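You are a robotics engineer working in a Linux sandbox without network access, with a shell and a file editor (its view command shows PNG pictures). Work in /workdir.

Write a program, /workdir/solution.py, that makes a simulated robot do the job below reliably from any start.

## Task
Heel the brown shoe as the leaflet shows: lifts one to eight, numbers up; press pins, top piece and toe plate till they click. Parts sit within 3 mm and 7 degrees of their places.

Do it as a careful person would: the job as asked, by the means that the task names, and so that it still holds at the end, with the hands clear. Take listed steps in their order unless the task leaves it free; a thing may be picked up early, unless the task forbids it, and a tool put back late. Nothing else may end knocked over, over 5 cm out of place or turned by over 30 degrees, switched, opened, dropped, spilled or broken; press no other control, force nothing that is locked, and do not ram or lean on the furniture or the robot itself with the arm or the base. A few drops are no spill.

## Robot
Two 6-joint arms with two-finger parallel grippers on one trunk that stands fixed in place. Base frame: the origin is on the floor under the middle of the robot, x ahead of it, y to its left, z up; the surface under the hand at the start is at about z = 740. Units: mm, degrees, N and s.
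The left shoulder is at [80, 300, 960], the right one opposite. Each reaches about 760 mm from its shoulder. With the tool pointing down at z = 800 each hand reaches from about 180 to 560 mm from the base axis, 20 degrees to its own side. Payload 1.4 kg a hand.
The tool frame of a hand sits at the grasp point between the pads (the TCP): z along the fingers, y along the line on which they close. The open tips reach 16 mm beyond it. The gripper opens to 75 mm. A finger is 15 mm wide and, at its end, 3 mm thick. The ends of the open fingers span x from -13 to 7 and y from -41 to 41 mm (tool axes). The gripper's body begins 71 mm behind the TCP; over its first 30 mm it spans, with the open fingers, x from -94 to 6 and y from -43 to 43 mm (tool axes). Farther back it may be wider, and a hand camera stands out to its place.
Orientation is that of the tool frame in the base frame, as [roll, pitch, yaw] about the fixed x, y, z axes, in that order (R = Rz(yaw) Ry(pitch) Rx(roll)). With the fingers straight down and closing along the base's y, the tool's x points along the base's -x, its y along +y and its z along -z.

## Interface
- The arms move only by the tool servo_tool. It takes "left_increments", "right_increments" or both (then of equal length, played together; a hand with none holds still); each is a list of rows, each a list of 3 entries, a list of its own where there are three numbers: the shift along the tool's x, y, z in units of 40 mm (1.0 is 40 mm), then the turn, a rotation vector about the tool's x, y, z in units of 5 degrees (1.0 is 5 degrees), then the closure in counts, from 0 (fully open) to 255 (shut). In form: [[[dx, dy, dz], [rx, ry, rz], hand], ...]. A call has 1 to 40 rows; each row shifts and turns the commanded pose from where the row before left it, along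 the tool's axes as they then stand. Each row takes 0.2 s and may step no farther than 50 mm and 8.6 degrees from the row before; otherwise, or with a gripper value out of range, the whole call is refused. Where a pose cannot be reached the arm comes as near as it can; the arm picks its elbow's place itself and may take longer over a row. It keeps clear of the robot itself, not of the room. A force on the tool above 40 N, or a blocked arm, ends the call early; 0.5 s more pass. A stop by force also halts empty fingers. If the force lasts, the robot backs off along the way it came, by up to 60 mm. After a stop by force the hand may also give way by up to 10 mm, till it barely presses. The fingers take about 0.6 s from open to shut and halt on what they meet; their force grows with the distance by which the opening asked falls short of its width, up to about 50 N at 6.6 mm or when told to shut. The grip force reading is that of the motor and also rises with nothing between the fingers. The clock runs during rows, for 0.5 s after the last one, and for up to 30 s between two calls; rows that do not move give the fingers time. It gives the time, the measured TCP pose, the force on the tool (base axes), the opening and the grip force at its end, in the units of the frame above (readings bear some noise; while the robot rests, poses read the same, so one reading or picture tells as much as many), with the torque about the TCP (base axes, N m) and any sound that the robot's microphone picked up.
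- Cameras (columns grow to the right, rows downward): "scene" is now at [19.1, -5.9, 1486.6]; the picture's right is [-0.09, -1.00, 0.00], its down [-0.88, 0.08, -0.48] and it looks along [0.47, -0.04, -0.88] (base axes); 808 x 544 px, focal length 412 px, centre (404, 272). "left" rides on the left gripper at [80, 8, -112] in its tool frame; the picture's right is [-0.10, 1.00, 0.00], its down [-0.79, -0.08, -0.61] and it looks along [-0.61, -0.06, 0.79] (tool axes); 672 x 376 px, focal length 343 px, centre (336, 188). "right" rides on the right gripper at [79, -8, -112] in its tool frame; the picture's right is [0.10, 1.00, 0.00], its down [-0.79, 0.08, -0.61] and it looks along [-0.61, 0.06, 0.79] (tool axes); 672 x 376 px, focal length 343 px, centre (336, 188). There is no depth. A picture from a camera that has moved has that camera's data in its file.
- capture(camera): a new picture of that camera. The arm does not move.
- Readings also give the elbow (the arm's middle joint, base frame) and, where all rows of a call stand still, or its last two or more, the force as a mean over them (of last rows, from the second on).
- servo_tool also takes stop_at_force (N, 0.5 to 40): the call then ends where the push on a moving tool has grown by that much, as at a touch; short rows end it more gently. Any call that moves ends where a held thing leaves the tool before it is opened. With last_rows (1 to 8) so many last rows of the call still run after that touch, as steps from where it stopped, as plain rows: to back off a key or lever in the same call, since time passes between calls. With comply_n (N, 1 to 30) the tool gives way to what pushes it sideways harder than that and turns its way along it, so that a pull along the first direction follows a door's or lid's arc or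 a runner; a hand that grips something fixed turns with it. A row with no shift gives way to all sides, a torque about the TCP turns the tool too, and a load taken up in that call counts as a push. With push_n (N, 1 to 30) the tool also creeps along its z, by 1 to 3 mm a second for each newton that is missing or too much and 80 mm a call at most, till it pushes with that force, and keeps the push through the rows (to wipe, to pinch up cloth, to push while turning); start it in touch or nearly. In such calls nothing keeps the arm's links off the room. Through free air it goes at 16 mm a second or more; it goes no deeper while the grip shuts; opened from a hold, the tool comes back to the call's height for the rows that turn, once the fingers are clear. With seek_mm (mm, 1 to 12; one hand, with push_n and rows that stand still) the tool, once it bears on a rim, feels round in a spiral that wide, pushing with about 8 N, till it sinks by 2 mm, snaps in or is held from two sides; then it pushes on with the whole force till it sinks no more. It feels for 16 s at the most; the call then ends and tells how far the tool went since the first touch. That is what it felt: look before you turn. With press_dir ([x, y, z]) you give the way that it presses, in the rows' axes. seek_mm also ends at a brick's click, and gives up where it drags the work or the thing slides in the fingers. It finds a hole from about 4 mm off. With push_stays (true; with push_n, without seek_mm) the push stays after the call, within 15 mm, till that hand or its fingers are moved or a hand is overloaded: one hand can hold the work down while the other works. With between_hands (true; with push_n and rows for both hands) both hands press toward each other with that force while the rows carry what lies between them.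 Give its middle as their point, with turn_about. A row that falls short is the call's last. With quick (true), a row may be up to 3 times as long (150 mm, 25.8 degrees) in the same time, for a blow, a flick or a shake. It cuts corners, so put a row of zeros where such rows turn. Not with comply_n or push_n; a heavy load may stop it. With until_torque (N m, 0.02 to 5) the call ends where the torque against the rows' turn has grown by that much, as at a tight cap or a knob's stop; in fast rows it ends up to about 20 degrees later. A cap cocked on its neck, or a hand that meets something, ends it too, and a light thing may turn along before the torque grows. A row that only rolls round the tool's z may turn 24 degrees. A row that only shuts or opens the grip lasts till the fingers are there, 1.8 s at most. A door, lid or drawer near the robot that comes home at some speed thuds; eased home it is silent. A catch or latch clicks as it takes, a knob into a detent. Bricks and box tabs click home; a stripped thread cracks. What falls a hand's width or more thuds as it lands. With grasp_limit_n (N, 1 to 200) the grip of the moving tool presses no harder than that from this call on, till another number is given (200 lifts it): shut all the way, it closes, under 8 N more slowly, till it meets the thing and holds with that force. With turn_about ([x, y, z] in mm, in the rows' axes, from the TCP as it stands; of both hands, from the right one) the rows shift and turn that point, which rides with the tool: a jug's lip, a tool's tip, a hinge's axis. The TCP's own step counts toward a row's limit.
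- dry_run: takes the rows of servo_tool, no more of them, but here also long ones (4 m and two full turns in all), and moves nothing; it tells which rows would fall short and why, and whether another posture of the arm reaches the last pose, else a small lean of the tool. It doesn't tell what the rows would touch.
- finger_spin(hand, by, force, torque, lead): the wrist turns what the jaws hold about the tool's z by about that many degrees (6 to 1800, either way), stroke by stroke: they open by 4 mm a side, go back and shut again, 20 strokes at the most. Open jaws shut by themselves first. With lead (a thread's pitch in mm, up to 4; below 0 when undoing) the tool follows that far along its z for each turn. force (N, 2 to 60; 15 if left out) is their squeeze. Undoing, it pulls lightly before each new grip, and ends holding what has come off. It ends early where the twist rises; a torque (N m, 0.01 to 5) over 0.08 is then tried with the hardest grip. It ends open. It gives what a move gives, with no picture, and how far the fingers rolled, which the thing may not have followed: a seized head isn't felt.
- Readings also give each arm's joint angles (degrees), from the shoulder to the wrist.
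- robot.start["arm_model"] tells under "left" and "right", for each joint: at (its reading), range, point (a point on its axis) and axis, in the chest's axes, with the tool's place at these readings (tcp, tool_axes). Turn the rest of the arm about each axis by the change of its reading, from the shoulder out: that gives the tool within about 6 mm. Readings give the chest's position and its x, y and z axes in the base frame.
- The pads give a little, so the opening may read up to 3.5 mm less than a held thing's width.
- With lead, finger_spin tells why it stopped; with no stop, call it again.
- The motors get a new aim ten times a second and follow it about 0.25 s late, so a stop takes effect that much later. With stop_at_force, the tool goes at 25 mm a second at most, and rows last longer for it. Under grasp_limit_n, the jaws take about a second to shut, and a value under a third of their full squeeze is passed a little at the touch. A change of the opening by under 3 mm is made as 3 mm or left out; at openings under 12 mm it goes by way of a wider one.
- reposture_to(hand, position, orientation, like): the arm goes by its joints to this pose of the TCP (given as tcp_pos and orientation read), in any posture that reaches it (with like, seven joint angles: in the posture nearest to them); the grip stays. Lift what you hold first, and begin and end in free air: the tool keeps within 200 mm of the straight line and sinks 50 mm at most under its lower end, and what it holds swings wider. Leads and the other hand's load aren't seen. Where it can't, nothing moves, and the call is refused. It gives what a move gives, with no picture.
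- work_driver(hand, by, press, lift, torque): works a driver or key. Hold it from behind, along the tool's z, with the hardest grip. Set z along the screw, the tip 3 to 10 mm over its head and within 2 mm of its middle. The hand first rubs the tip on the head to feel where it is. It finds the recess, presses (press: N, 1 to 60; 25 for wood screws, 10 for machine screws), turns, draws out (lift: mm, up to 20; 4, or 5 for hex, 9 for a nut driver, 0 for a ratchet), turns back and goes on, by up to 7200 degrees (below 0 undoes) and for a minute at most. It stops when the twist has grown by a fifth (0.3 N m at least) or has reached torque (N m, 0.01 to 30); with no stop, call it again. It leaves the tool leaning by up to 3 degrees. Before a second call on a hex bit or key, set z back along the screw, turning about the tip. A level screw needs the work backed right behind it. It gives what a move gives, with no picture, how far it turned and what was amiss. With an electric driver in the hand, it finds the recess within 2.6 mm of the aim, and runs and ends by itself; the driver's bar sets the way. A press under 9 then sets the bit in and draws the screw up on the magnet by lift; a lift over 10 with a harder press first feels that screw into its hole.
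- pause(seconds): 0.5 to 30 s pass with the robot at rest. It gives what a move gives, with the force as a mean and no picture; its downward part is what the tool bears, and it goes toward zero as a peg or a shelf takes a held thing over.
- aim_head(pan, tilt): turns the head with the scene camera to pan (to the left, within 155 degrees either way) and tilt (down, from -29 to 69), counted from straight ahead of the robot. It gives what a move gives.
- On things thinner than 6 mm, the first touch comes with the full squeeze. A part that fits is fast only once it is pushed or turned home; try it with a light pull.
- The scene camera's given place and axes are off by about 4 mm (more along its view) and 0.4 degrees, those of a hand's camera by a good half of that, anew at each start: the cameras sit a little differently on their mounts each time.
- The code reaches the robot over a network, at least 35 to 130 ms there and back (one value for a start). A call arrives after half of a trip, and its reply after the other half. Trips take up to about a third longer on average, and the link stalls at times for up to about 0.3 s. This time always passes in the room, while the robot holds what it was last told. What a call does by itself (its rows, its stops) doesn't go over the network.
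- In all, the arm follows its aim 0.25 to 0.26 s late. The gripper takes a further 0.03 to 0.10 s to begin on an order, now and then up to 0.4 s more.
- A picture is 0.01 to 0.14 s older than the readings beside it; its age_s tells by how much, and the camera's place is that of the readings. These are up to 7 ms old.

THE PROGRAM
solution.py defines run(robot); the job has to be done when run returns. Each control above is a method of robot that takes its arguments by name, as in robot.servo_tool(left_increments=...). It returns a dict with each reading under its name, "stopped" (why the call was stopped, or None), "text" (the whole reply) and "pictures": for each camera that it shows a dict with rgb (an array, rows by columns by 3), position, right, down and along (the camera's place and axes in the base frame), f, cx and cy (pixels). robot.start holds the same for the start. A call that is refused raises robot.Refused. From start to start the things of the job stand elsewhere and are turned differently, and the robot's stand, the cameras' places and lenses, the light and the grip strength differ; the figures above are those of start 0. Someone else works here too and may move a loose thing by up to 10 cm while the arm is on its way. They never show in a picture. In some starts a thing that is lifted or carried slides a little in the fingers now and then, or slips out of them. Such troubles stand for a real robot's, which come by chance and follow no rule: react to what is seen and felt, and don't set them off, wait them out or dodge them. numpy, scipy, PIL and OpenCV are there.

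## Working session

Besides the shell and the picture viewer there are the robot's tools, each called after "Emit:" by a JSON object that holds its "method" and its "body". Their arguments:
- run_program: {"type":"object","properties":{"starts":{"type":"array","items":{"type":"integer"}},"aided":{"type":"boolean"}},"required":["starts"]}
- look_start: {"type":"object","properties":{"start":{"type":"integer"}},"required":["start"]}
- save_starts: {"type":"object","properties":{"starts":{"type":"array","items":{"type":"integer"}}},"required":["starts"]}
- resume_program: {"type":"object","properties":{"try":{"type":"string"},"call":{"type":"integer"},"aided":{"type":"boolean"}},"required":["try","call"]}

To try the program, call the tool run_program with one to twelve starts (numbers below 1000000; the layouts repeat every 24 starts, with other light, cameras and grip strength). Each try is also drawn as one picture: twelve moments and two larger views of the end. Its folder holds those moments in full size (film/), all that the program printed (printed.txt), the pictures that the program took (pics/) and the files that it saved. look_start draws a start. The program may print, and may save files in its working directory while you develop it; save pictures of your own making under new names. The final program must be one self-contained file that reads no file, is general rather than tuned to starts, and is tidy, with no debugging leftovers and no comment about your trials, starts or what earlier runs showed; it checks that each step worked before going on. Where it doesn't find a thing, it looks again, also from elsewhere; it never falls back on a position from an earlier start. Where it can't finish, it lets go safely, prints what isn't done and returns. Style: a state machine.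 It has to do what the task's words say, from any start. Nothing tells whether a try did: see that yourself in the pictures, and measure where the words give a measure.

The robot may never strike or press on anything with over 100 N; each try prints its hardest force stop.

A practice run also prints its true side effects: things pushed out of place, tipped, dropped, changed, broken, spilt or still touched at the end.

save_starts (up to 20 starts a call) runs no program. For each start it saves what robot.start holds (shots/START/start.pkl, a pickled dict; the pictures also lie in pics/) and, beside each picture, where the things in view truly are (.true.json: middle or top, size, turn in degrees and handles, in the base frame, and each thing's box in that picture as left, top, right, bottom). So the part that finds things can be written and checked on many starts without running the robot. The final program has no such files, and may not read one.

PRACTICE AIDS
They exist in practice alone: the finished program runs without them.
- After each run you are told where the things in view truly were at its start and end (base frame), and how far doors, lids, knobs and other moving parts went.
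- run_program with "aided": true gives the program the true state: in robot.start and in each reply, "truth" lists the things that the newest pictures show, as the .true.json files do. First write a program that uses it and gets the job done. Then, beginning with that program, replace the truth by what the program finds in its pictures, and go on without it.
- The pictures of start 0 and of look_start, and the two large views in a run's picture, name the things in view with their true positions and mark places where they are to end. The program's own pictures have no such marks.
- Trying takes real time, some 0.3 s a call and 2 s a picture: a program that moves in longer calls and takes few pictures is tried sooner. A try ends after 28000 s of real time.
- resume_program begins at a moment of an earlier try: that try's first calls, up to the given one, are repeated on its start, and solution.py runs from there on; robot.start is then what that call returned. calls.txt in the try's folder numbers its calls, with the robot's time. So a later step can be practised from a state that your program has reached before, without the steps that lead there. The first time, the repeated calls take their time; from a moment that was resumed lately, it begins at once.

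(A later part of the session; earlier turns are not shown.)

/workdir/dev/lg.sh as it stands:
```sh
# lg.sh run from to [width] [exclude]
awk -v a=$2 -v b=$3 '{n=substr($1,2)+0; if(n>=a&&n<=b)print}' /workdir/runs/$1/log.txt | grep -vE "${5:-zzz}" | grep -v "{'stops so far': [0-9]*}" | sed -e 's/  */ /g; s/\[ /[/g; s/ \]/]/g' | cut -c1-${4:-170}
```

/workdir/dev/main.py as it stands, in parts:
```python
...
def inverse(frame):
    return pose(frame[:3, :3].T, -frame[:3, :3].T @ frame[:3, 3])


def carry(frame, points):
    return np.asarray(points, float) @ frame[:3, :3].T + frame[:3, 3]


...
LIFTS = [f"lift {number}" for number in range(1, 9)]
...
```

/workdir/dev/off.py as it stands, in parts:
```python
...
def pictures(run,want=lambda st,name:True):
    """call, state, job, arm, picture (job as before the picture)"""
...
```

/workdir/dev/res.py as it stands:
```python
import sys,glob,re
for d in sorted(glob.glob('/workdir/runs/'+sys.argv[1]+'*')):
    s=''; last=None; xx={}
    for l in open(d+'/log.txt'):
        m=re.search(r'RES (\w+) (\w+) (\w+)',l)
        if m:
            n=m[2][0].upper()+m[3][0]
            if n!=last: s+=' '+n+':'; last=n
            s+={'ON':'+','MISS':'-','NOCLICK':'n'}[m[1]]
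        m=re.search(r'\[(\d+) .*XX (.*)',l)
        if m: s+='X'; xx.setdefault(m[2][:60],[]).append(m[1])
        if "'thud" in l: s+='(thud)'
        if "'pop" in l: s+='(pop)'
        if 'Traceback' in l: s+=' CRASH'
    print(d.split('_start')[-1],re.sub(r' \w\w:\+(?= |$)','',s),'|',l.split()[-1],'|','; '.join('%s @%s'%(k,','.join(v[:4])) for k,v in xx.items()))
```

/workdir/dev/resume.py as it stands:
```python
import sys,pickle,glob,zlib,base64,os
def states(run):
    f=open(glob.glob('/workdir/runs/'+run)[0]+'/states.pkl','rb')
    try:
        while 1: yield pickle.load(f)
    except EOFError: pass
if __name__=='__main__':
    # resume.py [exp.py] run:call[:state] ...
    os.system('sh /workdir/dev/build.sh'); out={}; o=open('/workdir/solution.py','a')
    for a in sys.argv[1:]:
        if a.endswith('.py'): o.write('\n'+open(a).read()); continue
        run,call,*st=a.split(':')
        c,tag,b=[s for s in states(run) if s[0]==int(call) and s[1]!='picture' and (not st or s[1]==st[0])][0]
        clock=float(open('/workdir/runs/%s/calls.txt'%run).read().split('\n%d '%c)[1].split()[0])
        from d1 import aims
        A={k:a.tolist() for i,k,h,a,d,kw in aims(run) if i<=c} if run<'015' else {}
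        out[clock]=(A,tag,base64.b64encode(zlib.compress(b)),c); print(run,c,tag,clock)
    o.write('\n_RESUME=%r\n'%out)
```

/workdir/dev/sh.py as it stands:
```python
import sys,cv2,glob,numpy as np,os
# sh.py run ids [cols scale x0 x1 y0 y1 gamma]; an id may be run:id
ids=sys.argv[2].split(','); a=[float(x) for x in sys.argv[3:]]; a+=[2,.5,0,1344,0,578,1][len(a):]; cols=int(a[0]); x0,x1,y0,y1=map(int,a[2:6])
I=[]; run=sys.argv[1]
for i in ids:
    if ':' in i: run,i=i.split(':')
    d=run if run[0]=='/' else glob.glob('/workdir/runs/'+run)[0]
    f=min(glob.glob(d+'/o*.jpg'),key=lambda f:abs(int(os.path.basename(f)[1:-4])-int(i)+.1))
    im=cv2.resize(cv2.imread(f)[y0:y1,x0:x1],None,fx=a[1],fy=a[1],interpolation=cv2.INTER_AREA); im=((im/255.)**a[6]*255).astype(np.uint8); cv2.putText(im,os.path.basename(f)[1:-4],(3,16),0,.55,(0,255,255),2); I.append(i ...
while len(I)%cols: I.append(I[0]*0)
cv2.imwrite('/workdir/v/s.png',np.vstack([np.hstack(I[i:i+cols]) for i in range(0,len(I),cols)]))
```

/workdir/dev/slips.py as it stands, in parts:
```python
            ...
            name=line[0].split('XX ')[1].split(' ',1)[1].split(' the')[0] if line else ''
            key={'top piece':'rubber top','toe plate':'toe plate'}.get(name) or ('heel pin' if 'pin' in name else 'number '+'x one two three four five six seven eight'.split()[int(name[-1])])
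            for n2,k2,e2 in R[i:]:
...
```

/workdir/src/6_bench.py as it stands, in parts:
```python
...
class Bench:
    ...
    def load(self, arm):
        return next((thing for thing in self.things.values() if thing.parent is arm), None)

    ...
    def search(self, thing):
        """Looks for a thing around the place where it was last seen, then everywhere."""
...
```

```bash
cd /workdir; python dev/slips.py 027; python dev/res.py 027 | cut -c1-250; sh dev/lg.sh 027_start52 278 330 200 "settle" | head -60
```

```text
027_start40 98 stopped in row 8 (le of 9 from [551.5, 133.8, 935.0] at [551.6, 133.1, 934.9] [-176.5, 25.0, -178.4] open 53.8 None ['[98 162] XX offer lift 1 the arm was stopped']
    -> [([550.0, 128.0, 874.0], -90.0, 0)]
027_start47 108 stopped in row 24 (r of 30 from [423.0, -334.3, 775.6] at [498.6, -19.7, 951.2] [-178.7, 29.7, -175.1] open 39.4 None ['[108 165] XX offer lift 2 the arm was stopped']
    -> [([501.0, -29.0, 914.0], -89.0, 2)]
027_start52 296 stopped in row 16 (r of 25 from [390.1, -81.9, 782.6] at [544.6, 25.0, 972.7] [175.7, 44.9, 176.2] open 26.0 thud ['[296 515] XX offer lift 6 the arm was stopped']
    -> [([554.0, 144.0, 751.0], 95.0, 180)]
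027_start60 183 stopped in row 10 (r of 33 from [538.9, -337.8, 771.2] at [533.6, -234.9, 970.0] [178.6, 38.9, 178.3] open 31.3 thud ['[183 282] XX offer lift 4 the arm was stopped']
    -> [([568.0, -328.0, 757.0], -87.0, 13)]
35  L6:+X L7:+XX | 1198 | offer lift 7 the arm was stopped @250; offer lift 8 the arm was stopped @290; locate lift 8 the lift 8 is nowhere to be seen @333
37  L1:+X L2:+X L3:+X L4:--+XXXX | 1030 | offer lift 2 the arm was stopped @106; offer lift 3 the arm was stopped @167; offer lift 4 the arm was stopped @205; offer lift 5 the arm was stopped @279; reach lift 5 the lift 5 is not where it was expected
39  L4:+(thud)XXXX | 933 | offer lift 5 the arm was stopped @229; reach lift 5 the lift 5 is out of reach @235,241,249
40  P2:+XXX L1:--+ L2:+(thud)XX | 1120 | offer lift 1 the arm was stopped @98; reach lift 1 the lift 1 is not where it was expected @128,156; offer lift 3 the arm was stopped @275; locate lift 3 the lift 3 is nowhere to be seen @316
41  L1:+X L2:+(thud)XXXX | 704 | offer lift 2 the arm was stopped @117; offer lift 3 the arm was stopped @163; reach lift 3 the lift 3 is out of reach @173,177,183
45  L2:+X L3:+(thud)XX | 859 | offer lift 3 the arm was stopped @150; offer lift 4 the arm was stopped @191; locate lift 4 the lift 4 is nowhere to be seen @234
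47  L1:+X L6:+(thud)XXXX | 905 | offer lift 2 the arm was stopped @108; offer lift 7 the arm was stopped @226; reach lift 7 the lift 7 is out of reach @239,243,247
52  L3:+(thud)X L4:+X L5:+(thud)X(thud)XXX | 1307 | offer lift 4 the arm was stopped @154; offer lift 5 the arm was stopped @219; offer lift 6 the arm was stopped @258,296; grasp lift 6 the lift 6 is not where it was expected @341; locate lift 6 the 
56  P2:+(thud)XX | 640 | offer lift 1 the arm was stopped @100; locate lift 1 the lift 1 is nowhere to be seen @142
60  L2:-+ L3:+(thud)X L6:+X L7:+(thud)X L8:+X Tp:+X----X----X----X | 2116 | offer lift 4 the arm was stopped @183; offer lift 7 the arm was stopped @265; offer lift 8 the arm was stopped @322; offer top piece the arm was stopped @377; offer toe plate
62  L1:-+ L4:+XXXX | 909 | offer lift 5 the arm was stopped @195; reach lift 5 the lift 5 is not where it was expected @219,227,247
66  L4:+(thud)X L5:+X L6:+X L7:+(thud)X L8:+X Tp:+(thud)X--+ | 1586 | offer lift 5 the arm was stopped @208; offer lift 6 the arm was stopped @245; offer lift 7 the arm was stopped @282; offer lift 8 the arm was stopped @320; offer top piece the arm 
[278 482] look l block:0.86/0.67 L8:0.88/0.54 top piece:0.86/1.00 toe plate:0.95/1.00 L6:0.86/1.00[-0. 0.3 -0.5 -0.2 -0. 0.7]
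[278 482] est-true lift 5[-4.2 -1.9 -0.4] lift 6[-5.1 -1.3 0.4] pin 1[-4.1 -1.7 -0.8] pin 2[-4.1 -1.7 -0.7] true [([394.0, -87.0, 788.0], -90.0, 1)]
[280 484] look l ~block:0.91/0.44 L8:0.89/0.53 toe plate:0.93/1.00 top piece:0.94/0.81 L6:0.91/1.00[-0. 0. -0. -0. -0.1 -0.]
[280 484] est-true lift 5[-4.3 -1.9 -0.4] lift 6[-5.1 -1. -0.1] pin 1[-4.2 -1.7 -0.8] pin 2[-4.2 -1.7 -0.7] true [([396.0, -89.0, 774.0], -90.0, 2)]
[280 484] lined up [0.28 1.31 -0. -0.97 0.22 -0.15] 6.5
[283 488] swing -6.5 missing 3.1 [-1.59 -0.19 3.92 -1.34 0.54 -0.24] [0.9 -1. 4.5]
[283 488] inhand [-0.06 -2.62 0.16 -1.42 -0.33 0.62]
[284 490] == REACH lift 6 
[284 490] plan lift 6 right tilt 43 yaw -0 z 769.6 to shoe [41. 26. 133. -15. 115. 34.] [38. 48. 60. 35. 114. 32.]
[289 500] look r block:0.86/0.51 L6:0.98/1.00[-1.5 -0.2 0.3 0.1 -0.5 -0.4] ~L8:0.75/1.00 top piece:0.86/1.00 toe plate:0.89/0.86
[289 500] est-true lift 5[-4.5 -1.3 -0.5] lift 6[-5.7 -0.3 0.6] true [([396.0, -89.0, 767.0], -90.0, 0)]
[292 505] look r ~block:0.80/0.50 L6:0.96/1.00[-0.4 -0.5 0.2 0.2 0. -0.2] ~L8:0.75/1.00 toe plate:0.83/0.99 top piece:0.87/1.00
[292 505] est-true lift 5[-4.5 -1.5 -0.5] lift 6[-5.7 -0.4 0.7] true [([396.0, -89.0, 767.0], -90.0, 0)]
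[292 505] lined up [-0.24 0.93 0.23 0.02 -0.82 -0.46] 6.0
[294 508] swing -11.0 missing 4.2 [6.67 0.12 0.79] [-5.5 -3.8 8.5]
[295 510] grip 56.0 [8.61 -2.24 0.7]
[295 510] opening 56.0
[295 510] == OFFER lift 6 
[296 515] !! servo_tool {'stopped': 'stopped in row 16 (right hand): the held thing left the tool; the commanded pose is now the measured one', 'heard': 'thud'}
[296 515] XX offer lift 6 the arm was stopped
[296 515] == RECOVER lift 6 the arm was stopped
[300 520] swing 12.0 missing -8.4 [9.6 8.3 4.3]
[304 526] look l shoe:0.99/0.73[0.5 -0.5 0.2 -0.1 -0. 0.] L5:0.99/0.71 pin 1:0.93/1.00 pin 2:0.85/1.00
[304 526] est-true lift 5[-4.4 -1.5 -0.5] pin 1[-4.3 -1.3 -0.8] pin 2[-4.3 -1.3 -0.7] true []
[306 530] look l shoe:1.00/0.68[-0.1 -0.6 1. -0.1 0.1 -0.] L5:0.94/0.38
[306 530] est-true lift 5[-4.5 -1.4 -0.4] pin 1[-4.4 -1.3 -0.8] true []
[308 533] look l shoe:0.96/0.18[2.3 -1.6 1. -0.1 0.1 0.3]
[308 533] est-true lift 5[-4.3 -1.2 -0.5] pin 1[-4.2 -1. -0.8] true []
[312 541] look r shoe:0.99/0.51[1.1 1. -0.4 -0. 0.1 0.2] L8:0.92/0.79 top piece:1.00/0.84 ~L7:1.00/0.37 ~block:0.98/0.47
[312 541] est-true lift 5[-4.4 -0.9 -0.5] pin 1[-4.3 -0.7 -0.8] pin 2[-4.3 -0.7 -0.7] true []
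[314 544] look r block:0.84/0.93 top piece:1.00/0.83 toe plate:0.93/1.00
[314 544] est-true lift 5[-4.4 -0.9 -0.5] pin 1[-4.3 -0.7 -0.8] true []
[316 548] look r shoe:0.98/0.71[-1.4 -0.4 -0.1 0. 0. -0.1] L8:0.87/0.98
[316 548] est-true lift 5[-4.4 -1. -0.5] pin 1[-4.3 -0.8 -0.8] pin 2[-4.3 -0.8 -0.7] true []
[318 550] look r shoe:1.00/0.63[0.3 -0.4 0.6 -0.1 -0.1 -0.1] L5:1.00/0.34
[318 550] est-true lift 5[-4.4 -1. -0.5] pin 1[-4.3 -0.8 -0.8] pin 2[-4.3 -0.8 -0.7] true []
[320 553] look r shoe:0.99/0.71[-1.1 -0.5 -0.3 0.1 -0. -0.2] L5:1.00/0.32
[320 553] est-true lift 5[-4.4 -1. -0.5] pin 1[-4.3 -0.9 -0.8] pin 2[-4.3 -0.9 -0.7] true []
[322 556] look r block:0.86/1.00 L7:1.00/1.00 top piece:1.00/1.00 toe plate:1.00/1.00
[322 556] est-true lift 5[-4.4 -0.9 -0.5] pin 1[-4.3 -0.7 -0.8] pin 2[-4.3 -0.7 -0.7] true []
[324 559] look r block:0.91/1.00 top piece:1.00/0.60 toe plate:0.98/0.54
[324 559] est-true lift 5[-4.4 -0.8 -0.5] pin 1[-4.3 -0.7 -0.8] true []
[327 565] look l top piece:1.00/0.62 block:0.98/0.66
[327 565] est-true lift 5[-4.4 -0.8 -0.5] pin 1[-4.3 -0.7 -0.8] true []
[329 569] look l block:0.93/0.91 top piece:1.00/1.00 toe plate:0.93/1.00
[329 569] est-true lift 5[-4.3 -0.9 -0.5] pin 1[-4.1 -0.7 -0.9] true []
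```

```bash
cd /workdir; for r in 021_start36 025_start52 025_start56 025_start60 027_start40 027_start47 027_start52 027_start60; do echo $r; grep "plan \|] grip\|left the tool" runs/$r/log.txt | grep -B2 "left the tool" | grep -v "left the" | cut -c1-70; done; grep -n "grasp_limit" bak/src_021/7*; grep -c "follow .* True" runs/02[457]*/log.txt | sed 's/runs.//;s/.log.txt//;s/_start/:/' | tr '\n' ' '; sh dev/lg.sh 027_start40 88 98 220 "XXX"
```

```text
021_start36
[100 149] plan lift 2 right tilt 26 yaw 1 z 761.1 to block [ 13.  27. 
[115 177] plan lift 2 left tilt 22 yaw 0 z 769.5 to shoe [ 52.  41.  9
025_start52
[330 557] grip 30.2 [-5.51 -0.29  0.24]
[335 567] grip 28.0 [-5.72  0.01  1.08]
025_start56
[286 481] plan lift 7 left tilt 10 yaw -0 z 769.6 to shoe [ 49.  35. 1
[297 502] grip 53.5 [ 2.98  0.35 -0.65]
025_start60
[211 318] plan lift 4 right tilt 22 yaw 1 z 760.8 to block [-4. 48. 86
[219 337] grip 61.3 [ 8.29 -0.49 -2.3 ]
027_start40
[82 128] plan lift 1 left tilt 28 yaw 0 z 760.1 to shoe [-13.  60.  65
[90 144] grip 69.0 [12.76 -1.76 -1.09]
027_start47
[99 144] plan lift 2 right tilt 28 yaw 1 z 762.3 to shoe [ -5.  23. 13
[107 159] grip 66.5 [ 9.47 -0.11 -2.13]
027_start52
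[284 490] plan lift 6 right tilt 43 yaw -0 z 769.6 to shoe [ 41.  26. 
[295 510] grip 56.0 [ 8.61 -2.24  0.7 ]
027_start60
[174 261] plan lift 4 right tilt 22 yaw 1 z 760.9 to block [-4. 48. 85
[182 278] grip 61.3 [ 6.7  -0.88 -1.6 ]
177:        arm.grip(0, grasp_limit_n=200 if part.name in (*PINS, "top piece") else 20)
024:24:1 024:25:2 024:27:0 024:28:1 024:29:0 024:31:0 024:32:0 024:33:0 024:34:0 024:36:0 024:38:1 024:42:0 025:37:0 025:39:1 025:40:1 025:41:0 025:44:2 025:45:1 025:47:0 025:52:0 025:56:1 025:60:1 025:62:1 025:66:0 027:35:0 027:37:1 027:39:0 027:40:1 027:41:0 027:45:0 027:47:0 027:52:2 027:56:0 027:60:1 027:62:0 027:66:0 [88 143] settle [2, 3, 4, 5] [-13. 58. 69. 28. 81. -10.] dq [-0.06 0.06 -0.29 0.19 0.03 0.09] dp [0.53 0.75 0.73]
[89 143] look l L1:0.91/0.94[-0.3 0.1 -0.3 0.2 -0.3 -0.1] L5:0.98/0.80
[89 143] est-true lift 1[-5. 4.1 2.] true [([590.0, 405.0, 760.0], -90.0, 0)]
[89 143] lined up [-0.3 1. 0.16 -0.43 -1.47 0.06] 1.1
[90 144] grip 69.0 [12.76 -1.76 -1.09]
[90 144] opening 69.0
[90 144] == OFFER lift 1 
[91 150] settle [0, 1, 2, 3, 4, 5] [19. 44. 53. 58. 96. 18.] dq [0.04 0.05 0.05 -0.17 0.01 -0.01] dp [0.37 -0.46 -0.54]
[92 150] look l shoe:0.97/0.32[1.5 -0.3 -0.2 0. -0.1 0.1] L1:0.82/1.00[0. 0.4 -5.4 -0.1 -1.4 0.4] pin 1:0.97/0.73 pin 2:0.93/0.75
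[92 150] est-true lift 1[-5.2 4.4 1.4] pin 1[-4.5 4. 1.] pin 2[-4.4 3.8 1.1] true [([552.0, 126.0, 931.0], -90.0, 0)]
[93 153] settle [0, 2, 3, 4, 5] [19. 45. 54. 57. 94. 18.] dq [0.15 0.07 -0.32 0.42 0.11 -0.04] dp [-0.87 -0.78 0.66]
[94 155] settle [3, 4, 5] [19. 44. 54. 57. 95. 18.] dq [0.1 -0.15 0.15 -0.05 0.01 0.02] dp [-0.55 -0.72 0.52]
[95 158] settle [3, 4, 5] [19. 44. 54. 56. 95. 18.] dq [0.08 -0. -0.01 -0.13 0.05 0.05] dp [0.36 -0.77 0.22]
[96 158] look l shoe:0.96/0.35[0.1 -0.1 -0.1 0. 0. 0.1] L1:0.88/1.00[-0.1 -0.4 -0.3 0.1 0.1 -0.] pin 1:1.00/0.58 pin 2:0.84/0.58
[96 158] est-true lift 1[-4.9 4. 0.7] pin 1[-4.5 4. 1.] pin 2[-4.3 3.8 1.1] true [([553.0, 127.0, 924.0], -90.0, 1)]
[97 160] settle [3, 4, 5] [19. 44. 54. 57. 95. 18.] dq [-0. 0.04 -0.09 0.06 0.18 -0.01] dp [0.23 0.5 0.09]
[98 162] !! servo_tool {'stopped': 'stopped in row 8 (left hand): the held thing left the tool; the commanded pose is now the measured one'}
[98 162] XX offer lift 1 the arm was stopped
[98 162] == RECOVER lift 1 the arm was stopped
```

```bash
cd /workdir; cat > dev/slide.py <<'E'
import glob,sys,re,numpy as np
for d in sorted(sum((glob.glob('/workdir/runs/%s_*'%r) for r in sys.argv[1:]),[])):
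    out=[];st=None;k=0;n=0
    for l in open(d+'/log.txt'):
        t=l.split('] ',1)[-1].strip()
        if t.startswith('=='):
            st=t.split()[1]; part=' '.join(t.split()[2:4]).replace('lift ','L')
        if t.startswith('opening'): k=0;n+=1
        if 'left the tool' in t: out.append(part+':OUT%d'%k)
        if st=='OFFER' and t.startswith(('look','follow '+part.replace('L','lift '))):
            m=re.search(r' '+part+r':[\d./]+\[([^\]]*)\]',t) if t.startswith('look') else re.search(r"True .*\[([^\]\[]*)\]'\]",t)
            if m:
                v=np.array(m.group(1).split(),float)
                if np.abs(v[1:3]).max()>(2.2 if k==0 else 1.5) or np.abs(v[3:5]).max()>5: out.append('%s#%d[%.1f %.1f r%.0f]'%(part,k,v[1],v[2],v[3]))
                k+=1
    print(d[-11:].replace('_start',':'),n,' '.join(out))
E
python dev/slide.py 021 024 025 027
```

```text
021:24 15 top piece#0[-2.7 -0.4 r0] top piece#0[-3.0 -1.4 r-0] top piece#0[-4.5 -2.8 r-1] top piece#0[-2.4 -0.8 r0]
021:25 27 top piece#0[-3.9 -4.0 r-2]
021:26 16 top piece#0[-2.8 -0.4 r-1] toe plate#0[-0.6 -2.6 r-1]
021:27 16 top piece#0[-3.0 -0.9 r-0] toe plate#0[-2.1 -3.1 r-2]
021:28 13 L4#2[1.9 -1.6 r-3] L6#1[-0.2 -3.6 r3] top piece#0[-2.7 -1.9 r-3]
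021:30 16 top piece#0[-2.8 -1.8 r-1]
021:32 5 
021:34 10 
021:35 16 top piece#0[-3.7 -3.1 r-2] toe plate#0[-1.5 -2.8 r-1]
021:36 5 L2:OUT0
021:43 16 L2#0[1.6 -4.5 r-1] L2#2[-0.5 -1.6 r6] L6#0[-2.3 -2.4 r-3]
021:46 12 toe plate#0[-0.8 -2.4 r-1]
024:24 12 L2#0[1.8 -4.9 r-2] L7#0[4.2 -0.4 r1]
024:25 16 L2#0[3.6 -0.8 r-0] top piece#0[-2.3 -2.3 r-2] toe plate#0[-3.3 -7.3 r-0]
024:27 16 toe plate#0[-0.9 -2.4 r-1]
024:28 12 L3#1[2.1 -0.4 r1] L5#0[4.7 -1.1 r-0] L6#0[-1.1 -3.3 r3] top piece#0[-3.4 -1.3 r-1] top piece#1[2.2 0.9 r0] toe plate#0[-0.2 -3.5 r-0]
024:29 16 top piece#0[-4.2 -2.2 r-1] toe plate#0[-1.2 -2.9 r-1]
024:31 16 top piece#0[-5.2 -2.0 r-2]
024:32 16 top piece#0[-3.1 -3.8 r-3] toe plate#0[-0.0 -3.6 r1]
024:33 17 toe plate#0[-0.9 -2.9 r-1]
024:34 12 
024:36 4 
024:38 12 top piece#0[-4.2 -2.6 r-2] toe plate#0[1.9 -0.3 r1]
024:42 15 toe plate#0[0.1 -2.9 r0]
025:37 14 top piece#0[-3.8 -3.3 r-2]
025:39 16 top piece#0[-6.3 -3.7 r-2]
025:40 16 L2#0[-1.1 -4.4 r3] L5#0[3.6 -1.2 r0]
025:41 16 top piece#0[-3.0 -1.6 r-1]
025:44 17 top piece#0[-2.4 -1.1 r-0]
025:45 12 top piece#0[-3.2 -1.5 r-1]
025:47 12 L1#0[1.9 -2.6 r2] L2#0[-1.1 -2.9 r2] L7#0[4.6 -0.9 r0]
025:52 13 L2#0[-0.7 -2.7 r2] top piece#0[-5.1 -1.4 r1] top piece#1[1.8 0.7 r0] toe plate:OUT7
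025:56 12 L2#0[-1.2 -3.6 r2] L7:OUT0
025:60 15 L1#5[0.0 -1.9 r3] L4:OUT0 L7#0[2.4 -1.2 r1] top piece#0[-2.5 -2.2 r-1]
025:62 12 top piece#0[-2.6 -1.6 r-1]
025:66 15 top piece#0[-3.1 -4.6 r-4]
027:35 13 
027:37 12 L4#6[0.3 -1.9 r3]
027:39 9 
027:40 7 L1#0[0.4 -5.4 r-0] L1:OUT2 L1#9[0.1 -1.5 r-12]
027:41 6 
027:45 7 L2#0[1.0 -2.8 r2]
027:47 10 L2:OUT0
027:52 13 L2#2[-0.2 -2.7 r2] L4#0[-0.2 -3.9 r1] L6:OUT0
027:56 3 
027:60 20 L1#0[-1.1 -2.9 r-1] L2#0[0.8 -3.6 r-2] L4:OUT0 L4#0[-0.8 -3.2 r2]
027:62 7 
027:66 20 top piece#0[-1.9 -2.9 r-3]
```

```bash
cd /workdir; for s in 39 66 52 40; do awk '/== REACH top/{f=1} f{print} /== OFFER top/{g=1} g&&/est-true/{n++; if(n==2) exit}' runs/025_start$s/log.txt | grep "look\|est-true\|grip\|plan" | sed -E 's/ (lift [0-9]|pin [12])\[[^]]*\]//g; s/ ~?(block|L[0-9]|toe plate|pin [12]):[0-9./]*//g; s/ +/ /g' | cut -c1-150; echo; done
```

```text
[344 592] plan top piece left tilt 28 yaw -0 z 766.2 to shoe [ 31. 26. 125. 3. 105. 28.] [ 23. 42. 60. 51. 101. 21.]
[347 598] look l top piece:1.00/1.00[-0. 1.3 -1.1 0.3 -0. 0. ]
[347 598] est-true top piece[0.7 0.8 0.3] true [([395.0, 130.0, 762.0], -90.0, 0)]
[349 601] look l top piece:1.00/1.00[ 0.1 0.1 -0.4 0.1 0. 0.1]
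[349 601] est-true top piece[0.8 0.8 0.2] true [([395.0, 130.0, 762.0], -90.0, 0)]
[350 603] grip 45.6 [ 1.46 0.48 -2.5 ]
[352 608] look l shoe:0.93/0.35[ 1.8 0.3 -1.3 0.2 -0.1 0.2] ~top piece:1.00/1.00[-0.3 -5.7 -3.4 -2. 0.1 1.5]
[352 608] est-true top piece[0.3 1.8 0.8] true [([550.0, 116.0, 938.0], -90.0, 1)]
[355 613] look l shoe:0.96/0.47[ 0.6 -0.9 1.1 -0.2 0.1 0.1] top piece:0.78/1.00[-0.5 1.2 0.8 0.3 0.4 -0.2]
[355 613] est-true top piece[ 5.1 0.9 -2.3] true [([547.0, 119.0, 927.0], -92.0, 3)]

[311 516] plan top piece left tilt 10 yaw 1 z 759.8 to shoe [ 35. 22. 130. 18. 96. 33.] [25. 36. 68. 66. 95. 22.]
[315 527] look l top piece:0.98/1.00[-1.5 2.6 6.9 -0. 0. -0.4]
[315 527] est-true top piece[ 3.1 -0.1 0.9] true [([295.0, 130.0, 762.0], -90.0, 0)]
[318 532] look l top piece:0.94/1.00[-0.3 1. 0.8 -0.1 0. -0.1]
[318 532] est-true top piece[ 2.8 -0.2 1.2] true [([295.0, 130.0, 762.0], -90.0, 0)]
[321 537] look l top piece:1.00/1.00[ 0. 0.6 0.5 -0.1 0. -0.1]
[321 537] est-true top piece[ 2.6 -0.2 1.4] true [([295.0, 130.0, 762.0], -90.0, 0)]
[323 540] grip 45.8 [ 3.77 2.56 -4.21]
[325 546] look l shoe:0.98/0.34[ 0.6 -1. 0.3 -0.1 0. 0.1] top piece:0.87/1.00[-0.3 -3.1 -4.6 -4.1 -1.5 0.6]
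[325 546] est-true top piece[ 6.2 -0.1 -4.5] true [([450.0, 118.0, 936.0], -91.0, 1)]
[327 548] look l shoe:0.95/0.35[ 0.7 -0.2 0.1 0. 0. 0.2] top piece:0.71/1.00[-0.3 0.5 1.1 0.7 0.1 -0.4]
[327 548] est-true top piece[ 5.6 -0.2 -3.8] true [([450.0, 118.0, 929.0], -92.0, 2)]

[284 475] plan top piece left tilt 37 yaw -0 z 766.4 to shoe [ 46. 33. 116. 1. 114. 41.] [ 34. 46. 57. 44. 108. 29.]
[288 485] look l top piece:1.00/1.00[-0.5 0.8 1. -0. -0.1 0.1]
[288 485] est-true top piece[-6.1 0.6 0.7] true [([395.0, 30.0, 762.0], -90.0, 0)]
[290 487] look l top piece:0.98/0.97[ 0.4 0.1 0.2 -0. -0.1 0.1]
[290 487] est-true top piece[-6.1 0.7 0.7] true [([395.0, 30.0, 762.0], -90.0, 0)]
[291 489] grip 45.6 [ 1.72 0.59 -2.13]
[293 494] look l shoe:0.85/0.28[ 0.4 -1.3 -0.2 0. 0.1 0.1] top piece:0.95/1.00[-0.3 -5.1 -1.4 0.8 0.3 1. ]
[293 494] est-true top piece[-0.2 -0.2 -2.5] true [([549.0, 18.0, 937.0], -90.0, 2)]
[297 502] look l shoe:0.86/0.36[ 0. 0.1 -0.3 0. -0. 0. ] top piece:0.73/1.00[-0.2 1.8 0.7 0.3 0.4 0. ]
[297 502] est-true top piece[-2.3 0.7 -1.8] true [([547.0, 18.0, 925.0], -91.0, 2)]

[350 588] plan top piece left tilt 28 yaw -0 z 766.2 to shoe [ 27. 28. 122. 7. 99. 26.] [20. 46. 54. 57. 96. 20.]
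[353 595] look l top piece:1.00/1.00[ 1.1 1.2 -0.8 0.2 -0.2 0.2]
[353 595] est-true top piece[-1.9 3.6 0.3] true [([395.0, 130.0, 762.0], -90.0, 0)]
[355 597] look l top piece:0.97/1.00[ 0.4 0.2 -0. 0. -0.1 0.1]
[355 597] est-true top piece[-1.8 3.7 0.3] true [([395.0, 130.0, 762.0], -90.0, 0)]
[356 599] grip 45.8 [ 0.78 0.46 -3.5 ]
[358 604] look l shoe:0.97/0.36[ 1. -1.5 0. -0.1 0. 0.1] top piece:0.78/1.00[ 0.5 -1.9 -1.8 -1. -0.4 0.4]
[358 604] est-true top piece[ 0.7 5.4 -1.3] true [([547.0, 117.0, 934.0], -90.0, 1)]
[361 609] look l shoe:0.98/0.37[ 0.8 -0.2 0.1 0. 0.1 0.1] top piece:0.95/1.00[-0.5 1.2 0.9 0.5 0.1 -0.2]
[361 609] est-true top piece[-0.3 5.7 -1.2] true [([549.0, 117.0, 927.0], -91.0, 1)]
```

```bash
cd /workdir; for d in runs/024* runs/025*; do awk '/== OFFER top/{g=1} g&&/est-true/{l=$0} g&&/lined up/{sub(/.*true \[\(/,"",l); printf "%s ",l} g&&/RES/{print $4,$7,$8; exit}' $d/log.txt; done | tr '\n' ';'; python dev/sh.py 025_start39 349,352,355 3 1.0 420 920 250 570
```

```text
[498.0, 19.0, 927.0], -91.0, 1)] ON l 26;[450.0, 118.0, 928.0], -91.0, 0)] ON l 8;[549.0, 67.0, 925.0], -90.0, 1)] ON l 30;[549.0, 17.0, 925.0], -90.0, 1)] ON l 35;[547.0, 67.0, 927.0], -89.0, 2)] ON l 28;[547.0, 67.0, 923.0], -91.0, 0)] MISS l 30;[447.0, 119.0, 928.0], -91.0, 2)] ON l 11;[499.0, 117.0, 927.0], -93.0, 1)] ON l 21;[499.0, -32.0, 926.0], -89.0, 2)] ON r 23;[499.0, 19.0, 929.0], -91.0, 2)] MISS l 27;[451.0, 116.0, 923.0], -90.0, 1)] ON l 8;[500.0, 70.0, 926.0], -91.0, 1)] ON l 23;[549.0, 120.0, 929.0], -92.0, 2)] ON l 25;[550.0, 118.0, 926.0], -90.0, 1)] ON l 26;[552.0, 68.0, 927.0], -90.0, 1)] ON l 31;[552.0, 68.0, 923.0], -90.0, 1)] ON l 32;[501.0, 18.0, 926.0], -91.0, 1)] ON l 25;[501.0, -31.0, 925.0], -91.0, 1)] ON r 25;[550.0, 17.0, 926.0], -91.0, 1)] ON l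 37;[499.0, 69.0, 924.0], -91.0, 0)] ON l 21;[502.0, 18.0, 928.0], -91.0, 1)] ON l 30;[450.0, 119.0, 929.0], -91.0, 2)] ON l 4;
```

View /workdir/v/s.png

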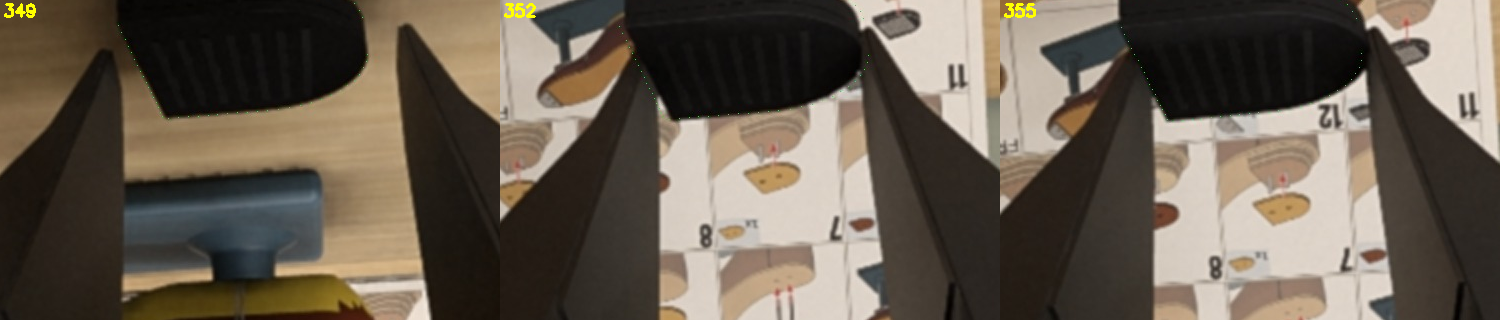

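```bash
cd /workdir; python - <<'E'
import pickle
for run,a,b in (('025_start39',350,362),('025_start52',291,303),('027_start40',90,99),('025_start56',297,299)):
    f=open('runs/%s/rec.pkl'%run,'rb'); st=pickle.load(f); R=[]
    try:
        while 1: R.append(pickle.load(f))
    except EOFError: pass
    print([(i,R[i-1][2].get('left_opening'),R[i-1][2].get('left_finger_force')) for i in range(a,b) if R[i-1][0]!='capture'])
E
```

```text
[(350, 45.6, 59.8), (351, 45.6, 59.6), (353, 48.3, 60.0), (354, 48.3, 60.1), (356, 48.3, 60.2), (357, 48.3, 60.2), (358, 48.3, 59.9), (360, 48.3, 60.2), (361, 48.3, 60.0)]
[(291, 45.6, 57.9), (292, 45.6, 57.7), (294, 48.2, 58.0), (295, 48.2, 58.0), (296, 48.2, 58.2), (298, 48.2, 57.8), (299, 48.2, 57.9), (301, 48.2, 58.2)]
[(90, 69.0, 16.7), (91, 68.6, 16.8), (93, 68.6, 17.3), (94, 68.6, 16.4), (95, 68.6, 17.0), (97, 68.6, 17.2), (98, 53.8, 0.1)]
[(297, 53.5, 16.1), (298, 41.5, 0.0)]
```

```bash
cd /workdir; sh dev/lg.sh 027_start60 436 480 330 "settle" | sed -E 's/ (lift [0-9]|pin [12]|top piece)\[[^]]*\]//g; s/ ~?(block|L[0-9]|top piece|pin [12]):[0-9./]*//g' | cut -c1-170 | head -42; ls runs/027_start60/o4[3-7]* | tr '\n' ' ' | sed 's/runs.027_start60.//g'
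```

```text
[438 686] LANDED toe plate [504.0, -162.0, 910.0] -90.0 23
[438 686] look r shoe:0.89/0.67[0.9 -0.2 0.2 0. -0. 0.1]
[438 686] est-true true []
[438 686] found toe plate [504.61 -148.67 914.38] 90.0
[438 686] == REACH toe plate 
[438 686] plan toe plate right tilt 28 yaw -0 z 914.4 to shoe [10. 34. 77. 48. 74. 17.] [20. 39. 65. 59. 98. 19.]
[441 691] look r toe plate:0.78/0.98[-0.9 2.8 1.8 0.4 -1.5 0.5] shoe:0.97/0.31[1.7 -0.7 1. 0.2 -0.2 -0.1]
[441 691] est-true toe plate[-1.4 7.3 1.6] true [([504.0, -162.0, 910.0], -90.0, 23)]
[444 696] look r toe plate:0.89/1.00[-0.8 0.4 0.2 -0.3 0.1 0.] shoe:0.97/0.29[1.1 -0.3 0.1 0. -0. 0.]
[444 696] est-true toe plate[-1.6 7.2 1.5] true [([504.0, -162.0, 910.0], -90.0, 23)]
[444 696] lined up [-0.79 -0.18 0.18 0.23 1.15 -0.16] 8.6
[446 699] swing -13.6 missing -2.7 [-8.75 0.11 -3.44] [-6.3 -0.3 -1.7]
[447 700] grip 28.1 [-8.3 -0.7 -3.92]
[447 700] opening 28.1
[447 700] == OFFER toe plate 
[449 705] look r shoe:0.98/0.49[-0.1 -1.6 -0.5 -0.1 0. -0.1] toe plate:0.81/1.00[-0. -0.4 -0.5 -1. -2. 0.5]
[449 705] est-true toe plate[-2.5 7.9 1.6] true [([504.0, -152.0, 933.0], -90.0, 3)]
[453 712] look r shoe:0.98/0.47[0.4 0. -0.2 -0. -0. -0.] toe plate:0.84/1.00[-0. 0.1 0.1 0. -0.8 0.1]
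[453 712] est-true toe plate[-2.2 7.2 2.1] true [([505.0, -151.0, 921.0], -90.0, 2)]
[453 712] lined up [-0.33 0.08 0. 0.08 -0.93 0.17] 9.4
[456 716] swing -14.9 missing 3.3 [-0.66 -0.39 3.81 0.36 -0.86 0.12] [-1.2 -0.8 5.4]
[457 716] look r shoe:0.97/0.43[-0.5 0.1 -0.7 0.1 0. 0.1] toe plate:0.81/1.00[0. -0. 0.1 -0.3 -0.7 -0.]
[457 716] est-true toe plate[-2.1 7.7 1.4] true [([504.0, -152.0, 911.0], -90.0, 2)]
[457 716] RES MISS toe plate r 15 try 0 swung [-0.7 -0.4 -1.7 0.1] seen [0.3 -0.5 -1.3 0.1] tops [-0. -0. 0. -0.]
[459 718] swing 10.0 missing -2.4 [0.51 -1.18 16.98 -1.3 -1.79 0.16] [-2.1 -0.6 -2.7]
[459 718] inhand [-0.03 0.51 3.2 -3.22 -2.34 0.67]
[459 718] == OFFER toe plate 
[461 722] look r shoe:1.00/0.48[1.2 -0.5 0.6 -0.1 -0.1 0.] toe plate:0.84/1.00[0. 0. -0. 0.1 -0.3 -0.]
[461 722] est-true toe plate[-2.5 6.7 2.1] true [([505.0, -152.0, 931.0], -90.0, 1)]
[464 727] look r shoe:0.97/0.45[-0. 0. 0.2 -0. -0. -0.] toe plate:0.81/1.00[-0. 0. 0. 0. -0.4 0.1]
[464 727] est-true toe plate[-2.9 7.5 2.2] true [([507.0, -151.0, 921.0], -90.0, 1)]
[464 727] lined up [0.23 -0.2 0. 1.41 -0.13 0.1] 9.4
[466 729] swing -14.9 missing 3.8 [0.21 -2.09 5.36 1.49 -0.15 0.1] [-7.7 -3.2 1.2]
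[467 729] look r shoe:0.98/0.45[-0.2 0. -0.9 0.1 0. -0.] toe plate:0.81/1.00[0. 0.1 0.1 -0.1 -0.2 -0.1]
[467 729] est-true toe plate[-2.3 7.4 1.1] true [([506.0, -151.0, 913.0], -90.0, 2)]
[467 729] RES MISS toe plate r 14 try 1 swung [0.2 -2.1 -0.1 0.1] seen [1.1 -2.4 0.3 0.] tops [-0. -0. -0. 0.]
[468 730] swing 10.0 missing -0.8 [1.36 -3.05 17.14 0.08 -0.66 0.05] [9. 1.8 1.9]
[468 730] inhand [-0.03 0.58 3.25 -3.18 -2.77 0.66]
[468 730] == OFFER toe plate 
[470 734] look r shoe:0.98/0.47[1.1 0.1 -0.1 0. 0. 0.1] toe plate:0.83/1.00[-0. 0.1 0. 0.1 -0.1 -0.]
[470 734] est-true toe plate[-2.7 7.3 1.7] true [([504.0, -152.0, 932.0], -90.0, 1)]
[472 736] look r shoe:0.98/0.46[-0.1 -0.4 0. 0. -0. -0.] toe plate:0.83/1.00[-0. -0. 0. -0. -0.1 0.1]
o438.jpg o441.jpg o444.jpg o449.jpg o453.jpg o457.jpg o461.jpg o464.jpg o467.jpg o470.jpg o472.jpg o476.jpg o479.jpg 
```

```bash
cd /workdir; cat dev/i4.py; cat dev/load.py; cat dev/mc.py
```

```text
from off import *
for run,name in [a.split(':') for a in sys.argv[1:]]:
  n=0; seen=False
  for c,st,job,arm,pic in pictures(run,lambda st,n:st in('locate','pick','reach') and n.startswith(name)):
    w=[(w['centre'],w['yaw'],w['tilt']) for w in job.truth if {'lift 2':'two'}.get(name,name) in w['name']]
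    if not job.setbacks or not w or n>4 or (name=='toe' and not w[0][2]): continue
    n+=1; p=job.part
    if p.parent: p.forget()
    job.bench.study(arm,pic); m=p.parent and job.bench.world.match(arm,pic,p)
    print(run[-2:],c,st,*w[0],'->',p.parent and '%s %.0f lean %.0f share %.2f'%(carry(p.frame,p.shape.middle-UP*4.5).round(),heading(p.frame[:3,0]),lean_of(p.frame),m.share))
import glob,pickle,time,sys
exec(compile(''.join(open(f).read() for f in sorted(glob.glob('/workdir/src/[0-9]_*.py'))),'/workdir/dev/main.py','exec'))
open('/workdir/dev/main.py','w').write(''.join(open(f).read() for f in sorted(glob.glob('/workdir/src/[0-9]_*.py'))))
np.set_printoptions(precision=2,suppress=True,linewidth=170)
def rec(run):
    f=open(glob.glob('/workdir/runs/'+run)[0]+'/rec.pkl','rb'); out=[pickle.load(f)]
    try:
        while 1: out.append(pickle.load(f))
    except EOFError: pass
    for n,k,d in out[1:]:
        for p in d['pictures'].values(): p['rgb']=cv2.imdecode(p['rgb'],1)
    return out
"""planner under perturbed arm errors"""
from off import *
E=[]
for d in sorted(glob.glob('/workdir/runs/021_*')):
    job=unpickle(list(states(d.split('/')[-1]))[-1][2])
    for a in job.bench.arms: v=a.knowledge.values; E.append((v[a.offsets],v[a.sag],v[a.base]))
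rng=np.random.default_rng(int(sys.argv[1])); MOVE=float(sys.argv[3]) if len(sys.argv)>3 else 0
if sys.argv[1]=='0': print([np.r_[np.mean(x,0),np.std(x,0)] for x in zip(*E)])
class R: start=pickle.load(open('/workdir/shots/0/start.pkl','rb'))
for B in [(455,-45),(405,55),(505,55),(505,5),(505,-45),(455,55),(455,-95),(455,105),(455,5),(505,-95)][:2 if len(sys.argv)>4 else 99][len(sys.argv)>4:]:
    fails=[]; hand=0; tilts=[]; t0=time.time()
    for it in range(int(sys.argv[2])):
        b=Bench(R); room=b.world.room
        for a in b.arms:
            for sl,X in zip((a.offsets,a.sag,a.base),zip(*E)): room.values[sl]=np.mean(X,0)+1.2*np.std(X,0)*rng.normal(size=len(X[0]))
        at=lambda x,y,z:shift(x+B[0]-455,y+B[1]+45,z)@spin(z=90)
        T={'shoe':at(500.2,16,871.8),'block':at(345,-87.5,764.8),'top piece':at(345,28,765.5),'toe plate':at(345,-190,761.6)}
        for k,(x,y) in enumerate([(540,270),(425,-315),(425,165),(540,-420),(540,165),(425,270),(425,-420),(540,-315)],1): T[f'lift {k}']=at(x,y+23,762)
        for n,F in T.items(): b.things[n].put(room,F,np.ones(6))
        for p,x in zip(b.pins,(-22.5,22.5)): p.put(b.block,shift(x,0,-BLOCK_HEIGHT),np.ones(6))
        b.choose_berths()
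        for n in SEATS:
            part=b.things[n]; leg=0; d=np.zeros(2)
            if MOVE and n not in PINS:
                while 1:
                    d=turn(UP*rng.uniform(0,360))[:2,0]*rng.uniform(30,MOVE); F=shift(*d)@part.frame@spin(z=rng.uniform(-30,30))
                    if (np.abs((inverse(b.shoe.frame)@F)[:2,3]-STAND[0,:2])>STAND[1,:2]+25).any(): break
                part.put(room,F,np.ones(6))
            try:
                while 1:
                    p=make_plan(b,part,[]); tilts.append(90-heading(np.r_[np.linalg.norm(p.grasp[:2,2])*np.sign(-p.grasp[2,0]),-p.grasp[2,2]]))
                    if p.base is b.shoe: break
                    part.put(room,p.base.frame@p.seat.frame,np.ones(6)); leg+=1; hand+=1
            except Setback: fails.append('%s/%d%s'%(n,leg,d.round() if MOVE else ''))
            part.put(b.shoe,SEATS[n].frame,np.ones(6))
    print(B,'handovers %.1f tilt %.0f..%.0f'%(hand/(it+1),min(tilts),max(tilts)),fails,'%.0fs'%(time.time()-t0),flush=True)
```

```bash
cd /workdir/dev; cat > j1.py <<'E'
from off import *
W='x one two three four five six seven eight'.split()
cases=[]
for d in sorted(glob.glob('/workdir/runs/027_*'))+['025_start52','025_start56','025_start60']+sys.argv[1:]:
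    run=d.split('/')[-1]; n={}
    for c,st,job,arm,pic in pictures(run,lambda st,n:st=='locate'):
        p=job.part
        if p.last_seen is None or p.parent: continue
        key='number '+W[int(p.name[-1])] if p.name in LIFTS else p.name
        w=[w for w in job.truth or [] if key in w['name']]
        k=(p.name,job.setbacks); n[k]=n.get(k,0)+1
        if w or n[k]<3: cases.append((run,c,pickle.dumps(job.bench.world),arm.name,p.name,job.shot,w[0] if w else None,pickle.dumps((job.bench,))))
pickle.dump(cases,open('/tmp/lost.pkl','wb')); print(len(cases),sum(c[6] is not None for c in cases))
ims=[]
for run,c,_,_,name,shot,w,_ in cases:
    if w and w['tilt']>5:
        x0,y0,x1,y1=w['box']; x,y=int((x0+x1)/2),int((y0+y1)/2)
        im=np.pad(shot['rgb'],((70,70),(70,70),(0,0)))[y:y+140,x:x+140,::-1].copy(); cv2.putText(im,'%s:%d t%d'%(run[-2:],c,w['tilt']),(2,12),0,.4,(0,255,255),1); ims.append(im)
while len(ims)%11: ims.append(ims[0]*0)
cv2.imwrite('/workdir/v/s.png',np.vstack([np.hstack(ims[i:i+11]) for i in range(0,len(ims),11)]))
E
python j1.py
```

```text
203 203Traceback (most recent call last):
  File "/workdir/dev/j1.py", line 17, in <module>
    x0,y0,x1,y1=w['box']; x,y=int((x0+x1)/2),int((y0+y1)/2)
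                ~^^^^^^^
KeyError: 'box'
```

View /workdir/v/s.png

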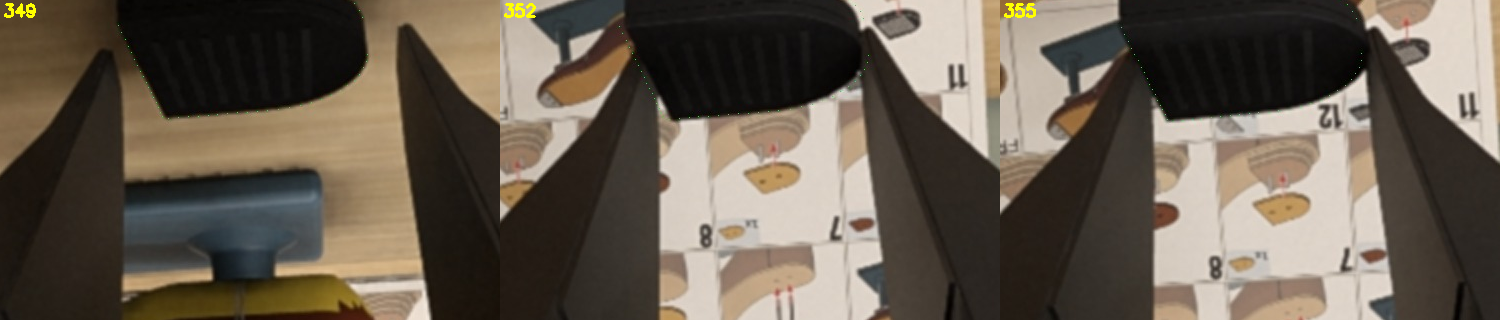

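```bash
cd /workdir/dev; cat > j2.py <<'E'
from off import *
cases=pickle.load(open('/tmp/lost.pkl','rb'))
ims=[];n={}
for run,c,_,side,name,shot,w,b in cases:
    b,=pickle.loads(b); arm=b.arms[side=='right']
    p=carry(inverse(arm.camera.frame),w['centre']); x,y=(p[:2]/p[2]*shot['f']+(shot['cx'],shot['cy'])).astype(int)
    if w['tilt']>5 and p[2]>0 and 20<x<650 and 15<y<260:
        k=(run,name,w['tilt']); n[k]=n.get(k,0)+1
        if n[k]>4: continue
        im=np.pad(shot['rgb'],((70,70),(70,70),(0,0)))[y:y+140,x:x+140,::-1].copy(); cv2.putText(im,'%s:%d t%d'%(run[-2:],c,w['tilt']),(2,12),0,.4,(0,255,255),1); ims.append(im)
while len(ims)%11: ims.append(ims[0]*0)
cv2.imwrite('/workdir/v/s.png',np.vstack([np.hstack(ims[i:i+11]) for i in range(0,len(ims),11)]))
E
python j2.py
```

```text
(no output)
```

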